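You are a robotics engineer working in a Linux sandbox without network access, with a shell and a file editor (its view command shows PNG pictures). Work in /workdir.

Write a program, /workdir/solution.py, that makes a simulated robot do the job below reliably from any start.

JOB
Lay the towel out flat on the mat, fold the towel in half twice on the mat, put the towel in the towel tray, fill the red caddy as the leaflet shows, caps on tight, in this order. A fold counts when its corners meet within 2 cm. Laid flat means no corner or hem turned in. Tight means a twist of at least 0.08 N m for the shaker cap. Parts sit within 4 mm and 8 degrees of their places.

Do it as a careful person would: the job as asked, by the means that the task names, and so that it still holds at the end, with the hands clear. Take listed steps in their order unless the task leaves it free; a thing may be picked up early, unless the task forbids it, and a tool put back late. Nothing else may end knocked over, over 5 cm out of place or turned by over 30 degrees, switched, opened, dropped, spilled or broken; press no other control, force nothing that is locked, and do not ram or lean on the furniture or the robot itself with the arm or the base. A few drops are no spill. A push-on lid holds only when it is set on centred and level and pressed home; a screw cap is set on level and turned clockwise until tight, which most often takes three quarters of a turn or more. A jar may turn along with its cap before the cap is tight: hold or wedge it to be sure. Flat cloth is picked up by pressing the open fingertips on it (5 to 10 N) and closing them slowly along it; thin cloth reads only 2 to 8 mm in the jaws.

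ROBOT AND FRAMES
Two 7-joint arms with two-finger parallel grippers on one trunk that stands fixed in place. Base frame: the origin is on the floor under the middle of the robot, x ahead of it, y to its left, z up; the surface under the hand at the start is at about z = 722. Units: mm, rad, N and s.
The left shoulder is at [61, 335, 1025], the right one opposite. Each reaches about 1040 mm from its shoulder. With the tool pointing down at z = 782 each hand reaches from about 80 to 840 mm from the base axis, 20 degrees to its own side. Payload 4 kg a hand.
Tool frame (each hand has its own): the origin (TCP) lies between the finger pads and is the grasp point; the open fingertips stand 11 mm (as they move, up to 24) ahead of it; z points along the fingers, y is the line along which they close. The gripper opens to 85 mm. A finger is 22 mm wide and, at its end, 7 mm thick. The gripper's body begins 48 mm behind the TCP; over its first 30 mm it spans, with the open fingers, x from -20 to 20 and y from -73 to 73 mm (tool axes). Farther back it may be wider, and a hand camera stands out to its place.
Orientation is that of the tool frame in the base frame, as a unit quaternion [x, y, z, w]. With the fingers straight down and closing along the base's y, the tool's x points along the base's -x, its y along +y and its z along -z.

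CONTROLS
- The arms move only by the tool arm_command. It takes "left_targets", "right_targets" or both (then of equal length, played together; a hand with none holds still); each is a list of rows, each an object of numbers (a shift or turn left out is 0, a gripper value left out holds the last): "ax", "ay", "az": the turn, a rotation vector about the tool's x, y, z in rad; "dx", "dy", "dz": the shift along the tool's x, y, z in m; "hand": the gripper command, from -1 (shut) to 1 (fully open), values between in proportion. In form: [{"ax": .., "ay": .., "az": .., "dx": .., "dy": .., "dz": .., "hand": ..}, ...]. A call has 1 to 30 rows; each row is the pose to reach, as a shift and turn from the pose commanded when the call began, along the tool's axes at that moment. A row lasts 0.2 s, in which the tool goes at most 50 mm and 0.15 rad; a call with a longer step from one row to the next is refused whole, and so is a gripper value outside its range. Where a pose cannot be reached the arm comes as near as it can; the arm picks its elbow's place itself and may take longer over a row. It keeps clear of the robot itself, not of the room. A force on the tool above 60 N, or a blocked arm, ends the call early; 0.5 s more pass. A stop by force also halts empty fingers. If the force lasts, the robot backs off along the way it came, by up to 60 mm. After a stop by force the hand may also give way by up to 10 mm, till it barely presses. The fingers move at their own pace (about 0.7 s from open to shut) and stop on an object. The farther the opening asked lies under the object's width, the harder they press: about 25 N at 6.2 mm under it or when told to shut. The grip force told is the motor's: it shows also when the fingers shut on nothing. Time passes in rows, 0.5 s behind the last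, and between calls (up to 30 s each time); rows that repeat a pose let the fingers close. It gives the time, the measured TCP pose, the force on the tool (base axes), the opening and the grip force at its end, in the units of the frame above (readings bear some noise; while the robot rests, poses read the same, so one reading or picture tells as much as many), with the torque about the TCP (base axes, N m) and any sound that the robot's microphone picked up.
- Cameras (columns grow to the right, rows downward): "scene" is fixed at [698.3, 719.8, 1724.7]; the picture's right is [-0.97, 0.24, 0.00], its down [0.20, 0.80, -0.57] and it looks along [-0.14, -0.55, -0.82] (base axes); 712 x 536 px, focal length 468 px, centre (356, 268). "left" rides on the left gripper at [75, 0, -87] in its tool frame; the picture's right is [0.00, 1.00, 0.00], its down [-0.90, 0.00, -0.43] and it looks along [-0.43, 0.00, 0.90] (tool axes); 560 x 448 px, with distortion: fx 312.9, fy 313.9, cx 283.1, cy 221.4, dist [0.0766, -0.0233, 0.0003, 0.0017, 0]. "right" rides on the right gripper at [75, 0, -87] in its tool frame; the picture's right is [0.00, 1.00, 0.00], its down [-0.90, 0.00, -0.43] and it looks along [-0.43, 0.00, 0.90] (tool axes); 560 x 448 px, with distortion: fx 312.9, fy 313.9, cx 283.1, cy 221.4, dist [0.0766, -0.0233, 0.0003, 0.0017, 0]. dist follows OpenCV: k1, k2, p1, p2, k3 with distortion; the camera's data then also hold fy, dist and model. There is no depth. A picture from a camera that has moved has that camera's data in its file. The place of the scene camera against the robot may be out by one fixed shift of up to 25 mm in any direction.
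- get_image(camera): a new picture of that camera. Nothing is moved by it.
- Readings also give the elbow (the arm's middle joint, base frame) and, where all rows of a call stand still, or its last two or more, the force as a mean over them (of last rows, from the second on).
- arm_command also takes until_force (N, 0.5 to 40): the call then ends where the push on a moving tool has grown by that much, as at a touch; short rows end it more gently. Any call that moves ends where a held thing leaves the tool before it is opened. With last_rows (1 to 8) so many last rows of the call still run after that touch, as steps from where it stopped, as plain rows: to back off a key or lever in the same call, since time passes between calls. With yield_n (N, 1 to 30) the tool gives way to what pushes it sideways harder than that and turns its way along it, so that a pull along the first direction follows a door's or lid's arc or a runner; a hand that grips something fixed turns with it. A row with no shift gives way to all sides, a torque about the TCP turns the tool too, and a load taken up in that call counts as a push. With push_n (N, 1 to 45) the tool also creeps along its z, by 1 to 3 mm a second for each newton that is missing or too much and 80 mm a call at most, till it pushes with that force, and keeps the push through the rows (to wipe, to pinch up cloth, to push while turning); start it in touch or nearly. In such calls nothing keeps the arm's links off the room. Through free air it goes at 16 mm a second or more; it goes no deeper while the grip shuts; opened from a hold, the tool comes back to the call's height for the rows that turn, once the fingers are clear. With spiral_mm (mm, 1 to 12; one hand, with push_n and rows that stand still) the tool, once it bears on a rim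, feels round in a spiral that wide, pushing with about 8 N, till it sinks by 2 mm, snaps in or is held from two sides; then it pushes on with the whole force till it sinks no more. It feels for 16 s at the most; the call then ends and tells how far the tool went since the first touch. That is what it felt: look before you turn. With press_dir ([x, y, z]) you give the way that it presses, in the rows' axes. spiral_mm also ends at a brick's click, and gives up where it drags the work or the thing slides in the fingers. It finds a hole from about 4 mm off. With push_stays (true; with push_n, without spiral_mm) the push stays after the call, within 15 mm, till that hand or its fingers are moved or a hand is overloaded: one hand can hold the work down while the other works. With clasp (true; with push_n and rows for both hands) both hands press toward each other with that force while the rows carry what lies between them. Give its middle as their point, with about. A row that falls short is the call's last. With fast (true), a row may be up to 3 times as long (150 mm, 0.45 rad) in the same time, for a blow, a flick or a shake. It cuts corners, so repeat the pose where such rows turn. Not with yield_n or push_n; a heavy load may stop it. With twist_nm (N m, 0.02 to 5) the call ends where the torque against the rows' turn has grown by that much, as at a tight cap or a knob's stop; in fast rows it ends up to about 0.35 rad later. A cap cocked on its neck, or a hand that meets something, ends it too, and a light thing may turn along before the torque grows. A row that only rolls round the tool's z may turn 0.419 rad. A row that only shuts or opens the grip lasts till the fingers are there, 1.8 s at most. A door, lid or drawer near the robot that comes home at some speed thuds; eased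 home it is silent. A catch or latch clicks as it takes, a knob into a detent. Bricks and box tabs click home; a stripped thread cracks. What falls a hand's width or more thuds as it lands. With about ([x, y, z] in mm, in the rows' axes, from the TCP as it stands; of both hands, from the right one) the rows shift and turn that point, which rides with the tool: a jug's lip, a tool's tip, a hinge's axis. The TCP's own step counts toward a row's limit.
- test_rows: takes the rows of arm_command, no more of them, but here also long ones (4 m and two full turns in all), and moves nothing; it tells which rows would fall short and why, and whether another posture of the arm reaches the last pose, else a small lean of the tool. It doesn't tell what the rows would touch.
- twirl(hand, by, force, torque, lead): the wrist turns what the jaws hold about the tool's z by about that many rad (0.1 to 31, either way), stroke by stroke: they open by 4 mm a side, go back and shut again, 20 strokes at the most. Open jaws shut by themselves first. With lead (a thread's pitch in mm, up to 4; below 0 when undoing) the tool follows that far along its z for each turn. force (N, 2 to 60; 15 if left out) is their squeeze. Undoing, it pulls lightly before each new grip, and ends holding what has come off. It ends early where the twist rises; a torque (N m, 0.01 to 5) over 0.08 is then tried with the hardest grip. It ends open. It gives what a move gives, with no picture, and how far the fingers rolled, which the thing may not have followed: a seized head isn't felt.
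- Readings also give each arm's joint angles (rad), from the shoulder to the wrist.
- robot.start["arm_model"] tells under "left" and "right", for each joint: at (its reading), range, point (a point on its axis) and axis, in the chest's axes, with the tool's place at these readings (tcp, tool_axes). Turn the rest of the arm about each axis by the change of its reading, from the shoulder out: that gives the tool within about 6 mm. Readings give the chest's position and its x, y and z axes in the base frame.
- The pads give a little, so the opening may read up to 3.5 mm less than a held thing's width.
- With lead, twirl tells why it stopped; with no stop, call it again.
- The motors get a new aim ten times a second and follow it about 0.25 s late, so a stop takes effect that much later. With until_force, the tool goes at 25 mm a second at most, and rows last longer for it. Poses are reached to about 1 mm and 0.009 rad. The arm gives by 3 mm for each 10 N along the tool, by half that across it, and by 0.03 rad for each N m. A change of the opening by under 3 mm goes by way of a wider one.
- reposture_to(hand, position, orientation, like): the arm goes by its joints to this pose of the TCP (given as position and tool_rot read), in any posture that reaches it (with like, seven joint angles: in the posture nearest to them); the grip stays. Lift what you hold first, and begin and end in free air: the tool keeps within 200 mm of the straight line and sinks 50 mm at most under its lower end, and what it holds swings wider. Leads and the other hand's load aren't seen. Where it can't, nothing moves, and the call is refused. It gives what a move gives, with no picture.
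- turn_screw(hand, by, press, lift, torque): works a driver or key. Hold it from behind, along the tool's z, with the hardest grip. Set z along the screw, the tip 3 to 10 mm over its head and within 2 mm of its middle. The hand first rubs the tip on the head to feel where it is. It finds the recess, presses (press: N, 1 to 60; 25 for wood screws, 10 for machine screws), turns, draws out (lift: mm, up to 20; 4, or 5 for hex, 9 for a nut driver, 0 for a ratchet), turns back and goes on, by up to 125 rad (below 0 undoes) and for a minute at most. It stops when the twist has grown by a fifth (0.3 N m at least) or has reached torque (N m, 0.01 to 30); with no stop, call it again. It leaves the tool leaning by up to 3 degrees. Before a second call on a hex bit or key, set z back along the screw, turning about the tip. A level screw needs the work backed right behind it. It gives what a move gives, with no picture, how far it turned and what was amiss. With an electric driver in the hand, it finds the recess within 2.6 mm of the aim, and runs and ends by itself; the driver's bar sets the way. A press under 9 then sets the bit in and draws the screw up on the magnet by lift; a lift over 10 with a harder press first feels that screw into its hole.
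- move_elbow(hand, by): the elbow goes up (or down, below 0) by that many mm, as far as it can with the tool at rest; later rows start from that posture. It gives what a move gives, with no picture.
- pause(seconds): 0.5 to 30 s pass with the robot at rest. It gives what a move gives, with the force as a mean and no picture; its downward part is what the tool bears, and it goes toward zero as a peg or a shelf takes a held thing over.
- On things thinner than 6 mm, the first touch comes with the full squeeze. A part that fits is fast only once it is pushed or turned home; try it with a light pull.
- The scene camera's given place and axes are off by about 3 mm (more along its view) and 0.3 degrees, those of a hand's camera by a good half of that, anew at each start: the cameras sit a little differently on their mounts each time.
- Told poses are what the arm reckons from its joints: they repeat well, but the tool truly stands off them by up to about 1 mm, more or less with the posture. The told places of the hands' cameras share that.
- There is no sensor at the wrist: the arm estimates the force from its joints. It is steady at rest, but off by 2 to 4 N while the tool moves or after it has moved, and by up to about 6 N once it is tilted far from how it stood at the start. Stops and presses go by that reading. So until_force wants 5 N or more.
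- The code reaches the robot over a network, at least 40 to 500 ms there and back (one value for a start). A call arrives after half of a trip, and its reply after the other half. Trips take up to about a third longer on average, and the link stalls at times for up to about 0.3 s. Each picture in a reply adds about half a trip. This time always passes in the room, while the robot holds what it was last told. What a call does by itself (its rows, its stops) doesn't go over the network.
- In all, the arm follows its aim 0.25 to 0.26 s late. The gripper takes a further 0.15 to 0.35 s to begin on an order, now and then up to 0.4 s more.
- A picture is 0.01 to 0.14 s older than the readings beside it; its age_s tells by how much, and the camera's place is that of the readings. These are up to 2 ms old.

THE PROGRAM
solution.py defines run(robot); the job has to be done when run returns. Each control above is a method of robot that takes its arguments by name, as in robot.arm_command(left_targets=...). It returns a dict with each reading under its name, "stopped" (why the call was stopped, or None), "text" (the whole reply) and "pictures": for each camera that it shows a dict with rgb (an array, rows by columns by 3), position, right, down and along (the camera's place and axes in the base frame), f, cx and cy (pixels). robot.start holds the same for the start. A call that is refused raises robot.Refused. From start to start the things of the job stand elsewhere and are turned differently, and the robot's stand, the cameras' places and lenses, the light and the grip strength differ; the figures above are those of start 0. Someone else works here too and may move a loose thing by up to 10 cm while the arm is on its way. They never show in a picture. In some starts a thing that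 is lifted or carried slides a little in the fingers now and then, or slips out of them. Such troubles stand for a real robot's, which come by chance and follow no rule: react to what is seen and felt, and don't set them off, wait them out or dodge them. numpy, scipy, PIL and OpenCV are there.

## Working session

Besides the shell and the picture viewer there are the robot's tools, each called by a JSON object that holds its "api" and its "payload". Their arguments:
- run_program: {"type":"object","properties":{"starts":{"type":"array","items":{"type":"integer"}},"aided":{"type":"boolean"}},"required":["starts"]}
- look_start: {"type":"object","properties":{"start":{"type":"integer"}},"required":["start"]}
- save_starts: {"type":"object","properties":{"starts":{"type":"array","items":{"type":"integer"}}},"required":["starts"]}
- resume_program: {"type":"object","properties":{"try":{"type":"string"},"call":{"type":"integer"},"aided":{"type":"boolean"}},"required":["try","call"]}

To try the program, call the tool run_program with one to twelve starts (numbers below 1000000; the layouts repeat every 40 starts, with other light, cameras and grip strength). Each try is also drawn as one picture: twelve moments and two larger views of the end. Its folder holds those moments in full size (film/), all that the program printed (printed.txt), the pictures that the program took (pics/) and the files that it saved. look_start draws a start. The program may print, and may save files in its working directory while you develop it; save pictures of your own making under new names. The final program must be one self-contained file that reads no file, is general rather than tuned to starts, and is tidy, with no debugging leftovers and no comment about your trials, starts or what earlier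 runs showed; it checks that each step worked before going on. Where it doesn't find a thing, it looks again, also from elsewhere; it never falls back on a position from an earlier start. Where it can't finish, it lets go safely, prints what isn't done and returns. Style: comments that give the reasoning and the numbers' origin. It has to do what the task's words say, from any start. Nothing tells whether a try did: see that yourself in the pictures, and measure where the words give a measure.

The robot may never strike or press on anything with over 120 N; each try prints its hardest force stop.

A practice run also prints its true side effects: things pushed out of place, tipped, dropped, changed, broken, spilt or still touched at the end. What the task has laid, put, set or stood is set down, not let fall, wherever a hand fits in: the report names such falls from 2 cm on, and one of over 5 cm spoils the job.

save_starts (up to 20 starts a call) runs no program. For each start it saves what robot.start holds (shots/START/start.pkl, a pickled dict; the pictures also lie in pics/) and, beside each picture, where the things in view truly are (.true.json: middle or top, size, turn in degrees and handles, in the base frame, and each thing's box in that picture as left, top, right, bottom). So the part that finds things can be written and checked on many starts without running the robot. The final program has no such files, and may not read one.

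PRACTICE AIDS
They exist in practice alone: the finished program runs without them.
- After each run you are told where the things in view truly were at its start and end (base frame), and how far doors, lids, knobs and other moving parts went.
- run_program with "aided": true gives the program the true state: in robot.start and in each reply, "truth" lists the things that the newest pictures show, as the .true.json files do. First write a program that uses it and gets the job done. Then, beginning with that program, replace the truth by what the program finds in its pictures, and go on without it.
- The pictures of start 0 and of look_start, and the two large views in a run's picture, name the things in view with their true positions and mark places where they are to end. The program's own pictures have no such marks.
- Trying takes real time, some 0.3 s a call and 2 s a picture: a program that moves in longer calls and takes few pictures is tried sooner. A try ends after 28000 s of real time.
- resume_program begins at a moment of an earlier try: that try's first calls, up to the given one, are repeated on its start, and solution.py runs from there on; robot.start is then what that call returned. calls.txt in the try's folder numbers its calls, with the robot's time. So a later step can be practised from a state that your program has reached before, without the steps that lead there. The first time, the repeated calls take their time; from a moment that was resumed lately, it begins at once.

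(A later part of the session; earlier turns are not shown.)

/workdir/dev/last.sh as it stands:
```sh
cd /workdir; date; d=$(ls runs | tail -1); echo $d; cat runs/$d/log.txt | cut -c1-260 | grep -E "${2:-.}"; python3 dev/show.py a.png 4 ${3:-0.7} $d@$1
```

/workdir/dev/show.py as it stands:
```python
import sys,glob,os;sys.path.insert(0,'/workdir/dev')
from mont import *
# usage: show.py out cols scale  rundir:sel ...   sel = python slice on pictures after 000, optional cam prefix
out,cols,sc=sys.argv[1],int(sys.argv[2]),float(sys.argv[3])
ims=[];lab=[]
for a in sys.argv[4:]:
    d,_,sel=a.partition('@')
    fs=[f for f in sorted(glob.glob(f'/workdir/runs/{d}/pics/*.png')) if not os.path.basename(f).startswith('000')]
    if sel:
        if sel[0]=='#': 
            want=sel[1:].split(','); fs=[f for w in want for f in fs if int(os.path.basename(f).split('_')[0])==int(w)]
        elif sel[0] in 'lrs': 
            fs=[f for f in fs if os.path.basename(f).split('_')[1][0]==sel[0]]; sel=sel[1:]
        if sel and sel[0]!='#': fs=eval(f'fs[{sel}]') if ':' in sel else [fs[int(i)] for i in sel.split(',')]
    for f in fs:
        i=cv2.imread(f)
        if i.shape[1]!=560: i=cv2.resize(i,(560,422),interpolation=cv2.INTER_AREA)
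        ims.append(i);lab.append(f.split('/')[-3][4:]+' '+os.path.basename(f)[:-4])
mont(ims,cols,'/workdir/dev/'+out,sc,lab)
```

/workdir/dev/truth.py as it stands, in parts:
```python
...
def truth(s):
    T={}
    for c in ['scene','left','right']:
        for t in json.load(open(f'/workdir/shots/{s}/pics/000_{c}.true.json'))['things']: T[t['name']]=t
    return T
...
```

```bash
bash /workdir/dev/last.sh -8: 'towel|push|stop|reach|until|^W|^\[|land' 0.7; tail -1 /workdir/runs/014*/calls.txt
```

```text
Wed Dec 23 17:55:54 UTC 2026
014_start18
towel left [[757, -232, 723], [772, 42, 723], [378, 52, 723], [392, -243, 727]] 0.95 745.0
  [127|8] n10 l [392   4 748]>[393.6,2.0,747.3] w2.4 F[1.0,-1.5,6.6] r [ 402 -193  748]>[401.4,-193.1,747.6] w3.2 F[0.4,0.2,6.4] {'push_n': 7} 
W 195.25608825335 295.33201655086435
towel scene [[376, -248, 781], [390, 35, 781], [370, 19, 1104], [371, -188, 1099]] 0.12 1136.0
towel scene [[450, -257, 723], [452, 35, 728], [664, 19, 856], [665, -188, 854]] 0.65 885.0
towel left [[450, -257, 723], [452, 35, 728], [664, 19, 856], [665, -188, 854]] 0.65 884.0
towel right [[450, -257, 723], [452, 35, 728], [664, 19, 856], [665, -188, 854]] 0.65 884.0
landed [[ 450. -257.]
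towel scene [[432, -257, 723], [446, 38, 727], [455, -1, 724], [464, -217, 724]] 0.5 751.0
towel left [[432, -257, 723], [446, 38, 727], [455, -1, 724], [464, -217, 724]] 0.5 751.0
towel right [[432, -257, 723], [446, 38, 727], [455, -1, 724], [464, -217, 724]] 0.5 751.0
  [149|53] n9 l [464   2 752]>[463.2,2.4,745.7] w50.8 F[-0.7,-1.2,1.1] r [ 462 -224  752]>[461.3,-223.9,745.2] w50.0 F[-1.5,0.8,1.4] {'push_n': 3} 
towel left [[428, -255, 723], [446, 41, 726], [454, 25, 728], [463, -228, 724]] 0.51 751.0
83 153.0 s get_image
```

View /workdir/dev/a.png

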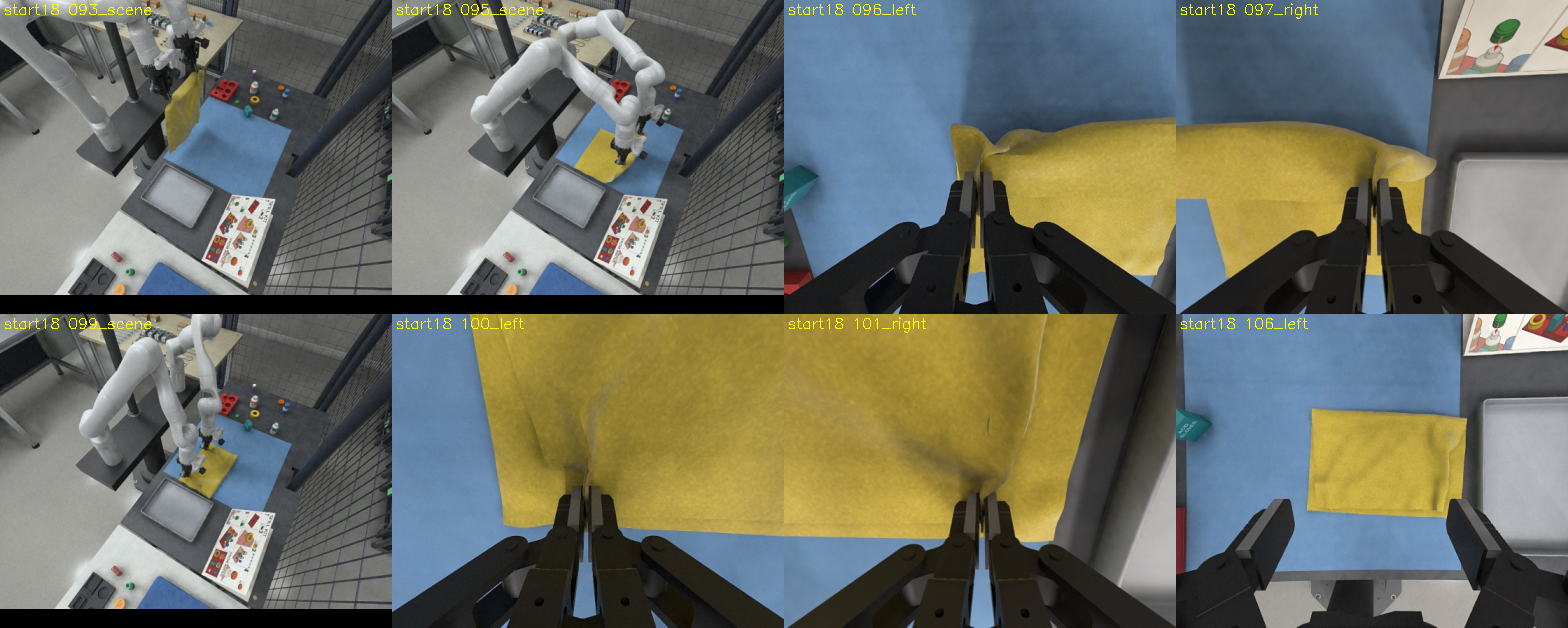

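```bash
cd /workdir && ls . src dev runs && cat src/a_base.py
```

```text
.:
dev
pics
runs
shots
solution.py
src
start0

dev:
a.png
b.png
base0.py
dbg.py
e1.py
e2.py
e3.py
e4.py
e5.py
e6.py
ec.py
last.sh
m0.png
m1.png
mont.py
show.py
truth.py

runs:
002_start1
004_start0
005_start10
005_start3
006_start10
006_start18
006_start21
007_start1
007_start18
007_start21
007_start25
008_start18
009_start18
010_start18
011_start18
012_start18
013_start18
014_start18

src:
a_base.py
import numpy as np
import cv2
from scipy import ndimage
from scipy.optimize import least_squares
from scipy.spatial.transform import Rotation

HANDS = ("left", "right")
OTHER = {"left": "right", "right": "left"}
SIDE = {"left": 1.0, "right": -1.0}
UP = np.array([0.0, 0.0, 1.0])
DOWN = np.diag([-1.0, 1.0, -1.0])   # fingers down, closing along y, camera toward the robot
MAT_Z = 722.0                       # the working surface, from the robot's description
TABLE_Z = 720.0                     # the mat is 2 mm thick
FULL_OPEN = 85.0


class Failed(Exception):
    """A step could not be done; the text says which."""


def vec(*values):
    return np.array(values, float)


def norm(v):
    return float(np.linalg.norm(v))


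def unit(v):
    return np.asarray(v, float) / max(norm(v), 1e-9)


def at(xy, z):
    return vec(xy[0], xy[1], z)


def heading(angle):
    return vec(np.cos(angle), np.sin(angle))


def angle_of(v):
    return float(np.arctan2(v[1], v[0]))


def left_of(v):
    return vec(-v[1], v[0])


def wrap(angle, period=2 * np.pi):
    return (angle + period / 2) % period - period / 2


def turn(rotvec):
    return Rotation.from_rotvec(rotvec).as_matrix()


def rotvec_of(matrix):
    return Rotation.from_matrix(matrix).as_rotvec()


def tool(yaw, lean=(0.0, 0.0)):
    """Orientation with the camera on the side `yaw`, the fingers swung from straight down
    toward the level direction `lean` by that vector's length (rad)."""
    return turn([lean[1], -lean[0], 0.0]) @ turn([0.0, 0.0, yaw - np.pi]) @ DOWN


def yaw_and_lean(rot):
    """The inverse of tool()."""
    z = rot[:, 2]
    lean = unit(z[:2]) * np.arccos(np.clip(-z[2], -1.0, 1.0))
    upright = turn([lean[1], -lean[0], 0.0]).T @ rot
    return angle_of(upright[:, 0]), lean


class Kinematics:
    """One arm as shoulder ball, elbow hinge and wrist ball, built from the robot's own model."""

    def __init__(self, start, hand):
        model = start["arm_model"][hand]
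        chest, axes = vec(*start["chest position"]), np.array(start["chest axes"], float).T
        self.q0 = vec(*model["at"])
        self.limits = np.array(model["range"], float)
        self.points = np.array(model["point"], float) @ axes.T + chest
        self.axes = np.array([unit(a) for a in model["axis"]]) @ axes.T
        self.tcp0 = axes @ vec(*model["tcp"]) + chest
        self.rot0 = axes @ np.array(model["tool_axes"], float).T
        self.shoulder = self.points[1]
        self.upper = norm(self.points[3] - self.points[1])
        self.fore = norm(self.points[5] - self.points[3])
        self.hand_length = norm(self.tcp0 - self.points[5])

    def forward(self, q):
        """TCP, orientation, and the joints' points and axes at the angles q."""
        rot, shift, points, axes = np.eye(3), np.zeros(3), [], []
        steps = turn(self.axes * (q - self.q0)[:, None])
        for point, axis, step in zip(self.points, self.axes, steps):
            points.append(rot @ point + shift)
            axes.append(rot @ axis)
            shift = shift + rot @ (point - step @ point)
            rot = rot @ step
        return rot @ self.tcp0 + shift, rot @ self.rot0, np.array(points), np.array(axes)

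    def wrist(self, pos, rot):
        return pos - rot[:, 2] * self.hand_length

    def azimuth(self, pos, rot):
        return angle_of(self.wrist(pos, rot) - self.shoulder)

    def elbow(self, pos, rot):
        """The elbow at its highest place for this pose; None if the wrist is out of range."""
        line = self.wrist(pos, rot) - self.shoulder
        d = norm(line)
        if not 290.0 < d < self.upper + self.fore - 8.0:
            return None
        along = (d * d + self.upper ** 2 - self.fore ** 2) / (2 * d)
        rise = unit(UP - line * line[2] / (d * d))
        return self.shoulder + line * along / d + rise * np.sqrt(self.upper ** 2 - along ** 2)

    def wrist_angles(self, pos, rot):
        """The three wrist angles of the elbow-up posture, up to their signs; None if too far."""
        elbow = self.elbow(pos, rot)
        if elbow is None:
            return None
        fore = unit(self.wrist(pos, rot) - elbow)
        level = unit(np.cross(UP, self.wrist(pos, rot) - self.shoulder))
        hinge = unit(np.cross(fore, rot[:, 2]))
        outer = np.cross(rot[:, 2], hinge)
        return vec(np.arctan2(np.cross(level, hinge) @ fore, level @ hinge),
                   np.arccos(np.clip(fore @ rot[:, 2], -1.0, 1.0)),
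                   np.arctan2(np.cross(outer, rot[:, 0]) @ rot[:, 2], outer @ rot[:, 0]))

    def reaches(self, pos, rot, margin=0.1):
        """Whether the elbow-up posture takes this pose with the wrist inside its ranges."""
        angles = self.wrist_angles(pos, rot)
        return angles is not None and bool(np.all(np.abs(angles) < self.limits[4:, 1] - margin))

    def posture(self, pos, rot, seed):
        """Joint angles near `seed` for this pose, with the elbow up."""
        elbow = self.elbow(pos, rot)

        def error(q):
            p, r, points, _ = self.forward(q)
            away = np.zeros(3) if elbow is None else (points[3] - elbow) * 0.1
            return np.r_[p - pos, 300.0 * rotvec_of(r @ rot.T), away]
        low, high = self.limits[:, 0] + 0.01, self.limits[:, 1] - 0.01
        return least_squares(error, np.clip(seed, low, high), bounds=(low, high), max_nfev=40).x


class Arms:
    """Moves the two hands through poses given in the base frame."""

    def __init__(self, robot):
        self.robot = robot
        self.last = robot.start
        self.kin = {h: Kinematics(robot.start, h) for h in HANDS}
        self.aim = {h: self.pose(h) for h in HANDS}

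    def pose(self, hand):
        return (vec(*self.last[hand + "_position"]),
                Rotation.from_quat(self.last[hand + "_tool_rot"]).as_matrix())

    def pos(self, hand):
        return self.pose(hand)[0]

    def width(self, hand):
        return float(self.last[hand + "_grip_width"])

    def force(self, hand):
        return vec(*self.last[hand + "_contact_force"])

    def line(self, hand, pos, rot=None, step=45.0, start=None, rows=1):
        """Poses along a straight line. The last joint has a gap in its range where the camera
        faces the shoulder, so the yaw goes the way round that does not cross it."""
        p0, r0 = start or self.aim[hand]
        rot = r0 if rot is None else rot
        pos = np.asarray(pos, float)
        (y0, l0), (y1, l1) = yaw_and_lean(r0), yaw_and_lean(rot)

        def poses(spin):
            swing = np.hypot(spin, norm(l1 - l0)) + 0.5 * min(abs(spin), norm(l1 - l0))
            n = int(max(rows, np.ceil(norm(pos - p0) / step), np.ceil(swing / 0.14)))
            return [(p0 + (pos - p0) * t, tool(y0 + spin * t, l0 + (l1 - l0) * t))
                    for t in np.arange(1, n + 1) / n]

        def crosses_gap(path):
            angles = [self.kin[hand].wrist_angles(*p) for p in [(p0, r0)] + path]
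            rolls = [a[2] for a in angles if a is not None]
            return any(abs(a - b) > np.pi and min(abs(a), abs(b)) > 2.5 for a, b in zip(rolls, rolls[1:]))
        spin = wrap(y1 - y0)
        path = poses(spin)
        if abs(spin) > 0.5 and crosses_gap(path):
            return poses(spin - np.sign(spin) * 2 * np.pi)
        return path

    def route(self, hand, stops, step=45.0):
        """Lines through several (position, orientation) stops."""
        path = []
        for pos, rot in stops:
            path += self.line(hand, pos, rot, step, path[-1] if path else None)
        return path

    def play(self, paths, grips=None, **options):
        """Runs one list of poses per hand, side by side. grips: opening in mm per hand, one value
        or one per row. Returns False if a call ended early."""
        n = max(len(p) for p in paths.values())
        for first in range(0, n, 30):
            call, ends = {}, {}
            for hand, path in paths.items():
                p0, r0 = self.aim[hand]
                rows = []
                for i in range(first, min(first + 30, n)):
                    pos, rot = ends[hand] = path[min(i, len(path) - 1)]
                    values = np.r_[r0.T @ (pos - p0) / 1000.0, rotvec_of(r0.T @ rot)]
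                    row = dict(zip(("dx", "dy", "dz", "ax", "ay", "az"), values.tolist()))
                    if grips and hand in grips:
                        widths = np.atleast_1d(grips[hand])
                        width = widths[min(i, len(widths) - 1)]
                        row["hand"] = float(np.clip(2.0 * width / FULL_OPEN - 1.0, -1.0, 1.0))
                    rows.append(row)
                call[hand + "_targets"] = rows
            self.last = self.robot.arm_command(**call, **options)
            cut = self.last["stopped"] is not None or "out of reach" in self.last["text"]
            for hand, end in ends.items():
                self.aim[hand] = self.pose(hand) if cut or "push_n" in options else end
            if cut:
                return False
        return True

    def move(self, hand, pos, rot=None, grip=None, step=45.0, **options):
        return self.play({hand: self.line(hand, pos, rot, step)},
                         None if grip is None else {hand: grip}, **options)

    def move_both(self, goals, grips=None, step=45.0, **options):
        """Straight lines that begin and end together. goals: (position, orientation) per hand."""
        n = max(len(self.line(h, *g, step)) for h, g in goals.items())
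        return self.play({h: self.line(h, *g, step, rows=n) for h, g in goals.items()}, grips, **options)

    def grip(self, hands, width, **options):
        hands = [hands] if isinstance(hands, str) else hands
        return self.play({h: [self.aim[h]] for h in hands}, {h: width for h in hands}, **options)

    def pause(self, seconds=0.5):
        self.last = self.robot.pause(seconds=seconds)

    def picture(self, camera):
        return self.robot.get_image(camera=camera)["pictures"][camera]
```

```bash
cd /workdir && for f in dev/dbg.py dev/ec.py dev/e2.py dev/e3.py dev/e6.py dev/last.sh dev/show.py dev/truth.py dev/mont.py; do echo "#### $f"; cat $f; done
```

```text
#### dev/dbg.py
import time as _time
_play=Arms.play
_T0=_time.time()
_LOG=open('log.txt','w')
def log(*a):
    print(*a,file=_LOG,flush=True)
def _dplay(self,paths,grips=None,**o):
    ok=_play(self,paths,grips,**o)
    s=' '.join('%s %s>%s w%.1f F%s'%(h[0],np.round(p[-1][0]).astype(int),self.last[h+'_position'],self.width(h),self.last[h+'_contact_force']) for h,p in paths.items())
    ex=[l for l in self.last['text'].split('\n') if ':' not in l[:30] or 'sound' in l or 'heard' in l or 'stopped' in l]
    ex=[l[:170] for l in ex if 'joints allow' not in l]
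    log('  [%.0f|%.0f] n%d'%(self.last['time'],_time.time()-_T0,max(len(p) for p in paths.values())),s.replace(', ',','),o or '',ex or '')
    return ok
Arms.play=_dplay
def truth_of(rep,name):
    for t in rep.get('truth') or []:
        if t['name']==name: return t
#### dev/ec.py
def look(A,cam='scene'):
    r=A.robot.get_image(camera=cam); t=truth_of(r,'towel')
    if t: log('towel',cam,np.array(t['own_corners']).astype(int).tolist(),t['lies_open'],t['top_z'])
    return t
def best(A,h,xy,axis,prefer=None):
    """tool closing along level direction `axis`, leaning about it as needed"""
    k=A.kin[h]; p=at(xy,745); az=angle_of(p-k.shoulder)
    a=angle_of(axis)+np.pi/2
    if np.cos(a-az)<0: a+=np.pi
    yaw=a
    if prefer is not None and np.cos(a-prefer)<0: yaw=a+np.pi
    for t in np.arange(0,1.0,0.05):
        R=tool(yaw,heading(a)*t)
        if k.reaches(p,R) and k.reaches(p-R[:,2]*40,R): return R
def pinch(A,spec,w=40,n=7):
    tips={h:(at(xy,MAT_Z+2+11*np.sqrt(1-R[2,2]**2)),R) for h,(xy,R) in spec.items()}
    A.move_both({h:(p-R[:,2]*90,R) for h,(p,R) in tips.items()},{h:w for h in spec})
    A.move_both({h:(p-R[:,2]*27,R) for h,(p,R) in tips.items()})
    A.play({h:[A.aim[h]]*9 for h in spec},{h:np.r_[w,w,w,np.linspace(w,0,6)] for h in spec},push_n=n)
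    for h in spec: A.picture(h)
def top(A,m):
    A.move_both({'right':(vec(420,-400,1000),tool(-1.0)),'left':(vec(m[0]-100,m[1]-90,1040),tool(0,(0.44,0)))},{'left':85,'right':85})
    return look(A,'left')
def rel(A,d): A.move_both({h:(A.aim[h][0]+vec(*d),A.aim[h][1]) for h in HANDS})
def pinch2(A,spec,w=60,n=7,pics=False,follow=1.0):
    """spec: hand -> (xy of the middle at first, R, inward unit)"""
    tips={h:(at(xy,MAT_Z+2+11*np.sqrt(max(0,1-R[2,2]**2))),R) for h,(xy,R,_) in spec.items()}
    A.move_both({h:(p-R[:,2]*90,R) for h,(p,R) in tips.items()},{h:w for h in spec})
    A.move_both({h:(p-R[:,2]*24,R) for h,(p,R) in tips.items()})
    ws=np.r_[w,w,w,np.linspace(w,0,6)[1:],0,0]
    A.play({h:[(A.aim[h][0]+at(spec[h][2],0)*(w-x)/2*follow,A.aim[h][1]) for x in ws] for h in spec},{h:ws for h in spec},push_n=n)
    if pics:
        for h in spec: A.picture(h)
def unpinch(A,out,w=60,n=5):
    ws=np.r_[0,0,np.linspace(0,w,6)[1:],w,w]
    A.play({h:[(A.aim[h][0]+at(out[h],0)*x/2,A.aim[h][1]) for x in ws] for h in out},{h:ws for h in out},push_n=n)
def sorted_corners(T):
    C=np.array(T['own_corners'])[:,:2]; i=np.argsort(C[:,0]); n=i[:2][np.argsort(C[i[:2],1])]; f=i[2:][np.argsort(C[i[2:],1])]
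    return C[n[0]],C[n[1]],C[f[0]],C[f[1]]   # near right, near left, far right, far left
def rtool(A,h,xy):
    az=angle_of(at(xy,0)-A.kin[h].shoulder); return best(A,h,xy,left_of(heading(az)))
def zfold(A,cA,cB,v,L,land,n,w=50,ins=12,hands=('left','right'),rise=0):
    """cA (left hand), cB (right): corners of the held edge; v inward normal; land: middle of where the edges meet; n: unit, direction of the final pass"""
    u=unit(cA-cB); span=norm(cA-cB)
    P={'left':cA-u*(w/2+9)+v*ins,'right':cB+u*(w/2+9)+v*ins}
    Rs={h:best(A,h,P[h],u) for h in HANDS}
    pinch2(A,{h:(P[h],Rs[h],-SIDE[h]*u) for h in HANDS},w=w,follow=0.6,pics=True)
    W=norm(A.pos('left')-A.pos('right')); log('W',W,span)
    e=left_of(n); e=e*np.sign(e[1]+1e-9)
    dy=wrap(angle_of(n)-angle_of(-v))
    Rr={h:tool(yaw_and_lean(Rs[h])[0]+dy) for h in HANDS}
    g=lambda s,z,lean=0.0,W=W:{h:(at(land+n*s+e*SIDE[h]*W/2,z),tool(yaw_and_lean(Rr[h])[0],(lean,0))) for h in HANDS}
    go=lambda S,step=35:A.play({h:A.route(h,[s[h] for s in S],step) for h in HANDS})
    H=746+L-ins
    rel(A,(v[0]*100,v[1]*100,150))
    A.move_both(g(60,H+15,0.3)); look(A); 
    half=L/2+25
    go([g(0,H-45,0.3),g(-half-20,H-half-10,0.1)]); T=look(A); look(A,'left');look(A,'right')
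    C=np.array(T['own_corners']); C=C[np.argsort(C[:,2])[:2],:2]; log('landed',C,land)
    land=C.mean(0); e=unit(C[0]-C[1]); e*=np.sign(e[1]); n=left_of(e)*np.sign(left_of(e)@n)
    go([g(-half*0.6,746+(L-half)*0.8),g(-70,790),g(-ins,752+rise)],25); look(A); look(A,'left');look(A,'right')
    unpinch(A,{h:SIDE[h]*e*0.6 for h in HANDS},w,n=3)
    rel(A,(0,0,80))
#### dev/e2.py
def look(A,cam='scene'):
    r=A.robot.get_image(camera=cam); t=truth_of(r,'towel')
    if t: print('towel',cam,t['own_corners'],t['lies_open'],'low',min(c[2] for c in t['corners']))
    return t
def reach_tool(A,h,p,yaw=None,extra=0):
    k=A.kin[h]; az=angle_of(p-k.shoulder)
    for t in np.arange(0,1.6,0.05):
        R=tool(az if yaw is None else yaw,heading(az)*t)
        if k.reaches(p,R): return tool(az if yaw is None else yaw,heading(az)*(t+extra))
def inward(h,lean,a=1.1):
    d=-SIDE[h]*a
    return tool(d+np.pi,heading(d)*lean)
def q(A,h): print('   q',h,A.last[h+'_joint angles'])
def take(A,h,hub):
    R=inward(h,1.5); z=R[:,2]
    T=look(A,'scene') 
    C=np.array(T['own_corners']); tip=C[np.argmin(C[:,2])]
    A.move(h,tip-z*170+R[:,1]*60,R,85);q(A,h); look(A,h)
    A.move(h,tip-z*170-R[:,1]*60,R,85); T=look(A,h)
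    C=np.array(T['own_corners']); tip=C[np.argmin(C[:,2])]+vec(0,0,14)
    A.play({h:A.route(h,[(tip-z*90,R),(tip,R)],30)}); look(A,h)
    A.grip(h,0); look(A,h)
    return norm(A.pos('left')-A.pos('right'))
def run(robot):
    A=Arms(robot)
    T=truth_of(robot.start,'towel'); m=vec(*truth_of(robot.start,'mat')['top'])
    c=vec(*T['centre']); hub=vec(540,m[1]-60,0)
    xy=c[:2]+vec(-20,-20)
    R=reach_tool(A,'left',at(xy,745))
    A.move_both({'right':(vec(420,-330,1000),tool(-1.57)),'left':(at(xy,860),R)},{'left':60})
    A.move('left',at(xy,790))
    A.move('left',at(xy,740),until_force=5,step=10)
    A.grip('left',0)
    p1=at(xy,1000)
    top=at(hub,1400)
    A.play({'left':A.route('left',[(p1,reach_tool(A,'left',p1)),(top,inward('left',1.2))])}); q(A,'left')
    A.pause(1)
    L=take(A,'right',hub); print('L',L)
    # swap
    A.move_both({'left':(at(hub,1250)+vec(0,L*.35,0),inward('left',0.9)),'right':(at(hub,1250)-vec(0,L*.35,0),inward('right',0.9))});q(A,'left');q(A,'right')
    look(A)
    A.grip('left',60)
    A.move_both({'left':(vec(450,250,1200),inward('left',1.0)),'right':(at(hub,1430),inward('right',1.2))});q(A,'left');q(A,'right')
    A.pause(1)
    L=take(A,'left',hub); print('L',L)
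    mid=vec(m[0]-20,m[1]-30,1050)
    g=lambda mid,L,l:{h:(mid+vec(0,SIDE[h]*L/2,0),inward(h,l,1.3)) for h in HANDS}
    A.move_both(g(mid,L-60,0.7));q(A,'left');q(A,'right')
    A.move_both(g(mid,L+30,0.7),until_force=6,step=8)
    L=norm(A.pos('left')-A.pos('right'));print('L',L); look(A)
    A.move_both(g(vec(m[0]+40,mid[1],960),L-10,0.7))
    A.move_both(g(vec(m[0]-190,mid[1],752),L-10,0.5))
    look(A)
    A.grip(HANDS,50)
    A.move_both(g(vec(m[0]-190,mid[1],880),L+60,0.3))
    A.move_both({'right':(vec(420,-400,1000),tool(-1.57)),'left':(vec(m[0]-20,m[1]-30,1050),tool(0,(0.44,0)))},{'left':85})
    look(A,'left')
#### dev/e3.py
def run(robot):
    A=Arms(robot)
    T=look(A,'left'); m=vec(*truth_of(robot.start,'mat')['top'])
    C=np.array(T['own_corners'])[:,:2]
    a=np.argmin(C[:,1]); nb=[(a+1)%4,(a+3)%4]; b=min(nb,key=lambda i:norm(C[i]-C[a])); d=[i for i in nb if i!=b][0]; c=(a+2)%4
    u=unit(C[b]-C[a]); v=unit(C[d]-C[a]); vb=unit(C[c]-C[b])
    pa=C[a]+u*34+v*13; pb=C[b]-u*34+vb*13
    pinch2(A,{'right':(pa,best(A,'right',pa,u),u),'left':(pb,best(A,'left',pb,u),-u)},w=50,pics=True)
    if min(A.width(h) for h in HANDS)<1: return
    W=norm(A.pos('left')-A.pos('right'))
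    rel(A,(0,0,150))
    yc=m[1]-95
    g=lambda x,z,l:{h:(vec(x,yc+SIDE[h]*W/2,z),tool(0,(l,0))) for h in HANDS}
    x1=m[0]+150
    A.move_both(g(x1-400,1170,0.3)); look(A)
    W0=W; W+=70
    A.move_both(g(x1-400,1170,0.3),until_force=6,step=6); look(A)
    W=norm(A.pos('left')-A.pos('right')); log('W',W0,W); A.pause(0.5); log(A.force('left'),A.force('right')); W-=6
    A.move_both(g(x1-470,1130,0.3)); look(A)
    S=[g(x1-400,1040,0.3),g(x1-90,790,0.3),g(x1,756,0.1)]
    A.play({h:A.route(h,[s[h] for s in S],30) for h in HANDS}); look(A)
    unpinch(A,{h:vec(0,SIDE[h]) for h in HANDS},50)
    for h in HANDS: A.picture(h)
    rel(A,(0,0,100))
    top(A,m)
#### dev/e6.py
def run(robot):
    A=Arms(robot)
    T=look(A,'left'); m=vec(*truth_of(robot.start,'mat')['top'])
    nr,nl,fr,fl=sorted_corners(T)
    u=unit(nl-nr); v=vec(u[1],-u[0])
    zfold(A,nl,nr,v,395,vec(430,m[1]-95),vec(-1,0))
    top(A,m)
#### dev/last.sh
cd /workdir; date; d=$(ls runs | tail -1); echo $d; cat runs/$d/log.txt | cut -c1-260 | grep -E "${2:-.}"; python3 dev/show.py a.png 4 ${3:-0.7} $d@$1
#### dev/show.py
import sys,glob,os;sys.path.insert(0,'/workdir/dev')
from mont import *
# usage: show.py out cols scale  rundir:sel ...   sel = python slice on pictures after 000, optional cam prefix
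out,cols,sc=sys.argv[1],int(sys.argv[2]),float(sys.argv[3])
ims=[];lab=[]
for a in sys.argv[4:]:
    d,_,sel=a.partition('@')
    fs=[f for f in sorted(glob.glob(f'/workdir/runs/{d}/pics/*.png')) if not os.path.basename(f).startswith('000')]
    if sel:
        if sel[0]=='#': 
            want=sel[1:].split(','); fs=[f for w in want for f in fs if int(os.path.basename(f).split('_')[0])==int(w)]
        elif sel[0] in 'lrs': 
            fs=[f for f in fs if os.path.basename(f).split('_')[1][0]==sel[0]]; sel=sel[1:]
        if sel and sel[0]!='#': fs=eval(f'fs[{sel}]') if ':' in sel else [fs[int(i)] for i in sel.split(',')]
    for f in fs:
        i=cv2.imread(f)
        if i.shape[1]!=560: i=cv2.resize(i,(560,422),interpolation=cv2.INTER_AREA)
        ims.append(i);lab.append(f.split('/')[-3][4:]+' '+os.path.basename(f)[:-4])
mont(ims,cols,'/workdir/dev/'+out,sc,lab)
#### dev/truth.py
import json,pickle,numpy as np
def truth(s):
    T={}
    for c in ['scene','left','right']:
        for t in json.load(open(f'/workdir/shots/{s}/pics/000_{c}.true.json'))['things']: T[t['name']]=t
    return T
def start(s): return pickle.load(open(f'/workdir/shots/{s}/start.pkl','rb'))
ITEMS=['absorber bottle','eyewash bottle','bag roll','test strip tube','hazard tape','glove pack','shaker cap','dust cap']
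#### dev/mont.py
import cv2,numpy as np,sys
def mont(ims,cols,out,scale=1.0,labels=None):
    ims=[cv2.resize(i,None,fx=scale,fy=scale,interpolation=cv2.INTER_AREA if scale<1 else cv2.INTER_CUBIC) if scale!=1 else i.copy() for i in ims]
    h=max(i.shape[0] for i in ims);w=max(i.shape[1] for i in ims)
    rows=(len(ims)+cols-1)//cols
    M=np.zeros((rows*h,cols*w,3),np.uint8)
    for k,i in enumerate(ims):
        if i.ndim==2: i=cv2.cvtColor(i,cv2.COLOR_GRAY2BGR)
        if labels is not None: cv2.putText(i,str(labels[k]),(3,14),0,0.5,(0,255,255),1)
        M[k//cols*h:k//cols*h+i.shape[0],k%cols*w:k%cols*w+i.shape[1]]=i
    cv2.imwrite(out,M)
```

View /workdir/start0/pics/000_scene.png

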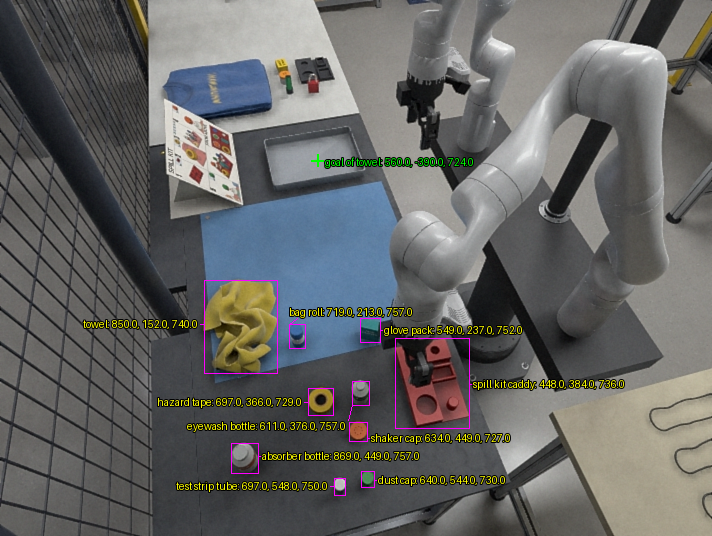

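```bash
cd /workdir && ls runs/004_start0/pics/*.png | xargs -n1 basename | tr '\n' ' '; python3 - <<'E'
import sys;sys.path.insert(0,'dev')
from truth import *
import json
T=truth(0)
for k,v in T.items(): print(json.dumps(v)[:700])
E
```

```text
000_left.png 000_right.png 000_scene.png 002_right.png 004_right.png 007_right.png 009_right.png 012_right.png 014_right.png 018_left.png 020_left.png 022_left.png 025_left.png {"name": "towel", "centre": [850.0, 152.0, 740.0], "corners": [[914.0, 237.0, 735.0], [821.0, 263.0, 723.0], [760.0, 34.0, 733.0], [880.0, 15.0, 735.0]], "top_z": 782.0, "own_corners": [[795.0, 213.0, 723.0], [898.0, 227.0, 723.0], [889.0, 139.0, 754.0], [771.0, 48.0, 723.0]], "lies_open": 0.3, "box": [309, 346, 443, 424]}
{"name": "mat", "top": [650.0, 5.0, 722.0], "size": [520.0, 540.0], "yaw": -90.0}
{"name": "tray", "top": [560.0, -390.0, 724.0], "size": [204.0, 274.0], "yaw": -90.0}
{"name": "spill kit caddy", "centre": [448.0, 384.0, 736.0], "size": [180.0, 120.0, 32.0], "yaw": -92.0, "tilt": 0, "foot_top_z": [720.0, 752.0], "box": [513, 140, 575, 232]}
{"name": "absorber bottle", "centre": [869.0, 449.0, 757.0], "size": [44.0, 44.0, 75.0], "yaw": 42.0, "tilt": 0, "foot_top_z": [720.0, 795.0]}
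{"name": "eyewash bottle", "centre": [611.0, 376.0, 757.0], "size": [36.0, 36.0, 75.0], "yaw": 120.0, "tilt": 0, "foot_top_z": [720.0, 795.0], "box": [536, 274, 576, 316]}
{"name": "bag roll", "centre": [719.0, 213.0, 757.0], "size": [30.0, 30.0, 70.0], "yaw": 67.0, "tilt": 0, "foot_top_z": [722.0, 792.0]}
{"name": "test strip tube", "centre": [697.0, 548.0, 750.0], "size": [22.0, 22.0, 60.0], "yaw": -3.0, "tilt": 0, "foot_top_z": [720.0, 780.0]}
{"name": "hazard tape", "centre": [697.0, 366.0, 729.0], "size": [54.0, 51.0, 19.0], "yaw": 6.0, "tilt": 0, "foot_top_z": [720.0, 739.0], "box": [506, 311, 550, 344]}
{"name": "glove pack", "centre": [549.0, 237.0, 752.0], "size": [25.0, 45.0, 60.0], "yaw": -119.0, "tilt": 0, "foot_top_z": [722.0, 782.0], "box": [452, 234, 511, 286]}
{"name": "shaker cap", "centre": [634.0, 449.0, 727.0], "size": [37.0, 37.0, 15.0], "yaw": -110.0, "tilt": 0, "foot_top_z": [720.0, 735.0]}
{"name": "dust cap", "centre": [640.0, 544.0, 730.0], "size": [27.0, 27.0, 20.0], "yaw": 150.0, "tilt": 0, "foot_top_z": [720.0, 740.0]}
```

```bash
cd /workdir && python3 dev/show.py a.png 3 1.0 004_start0@#9,12,14,18,20,25
```

```text
(no output)
```

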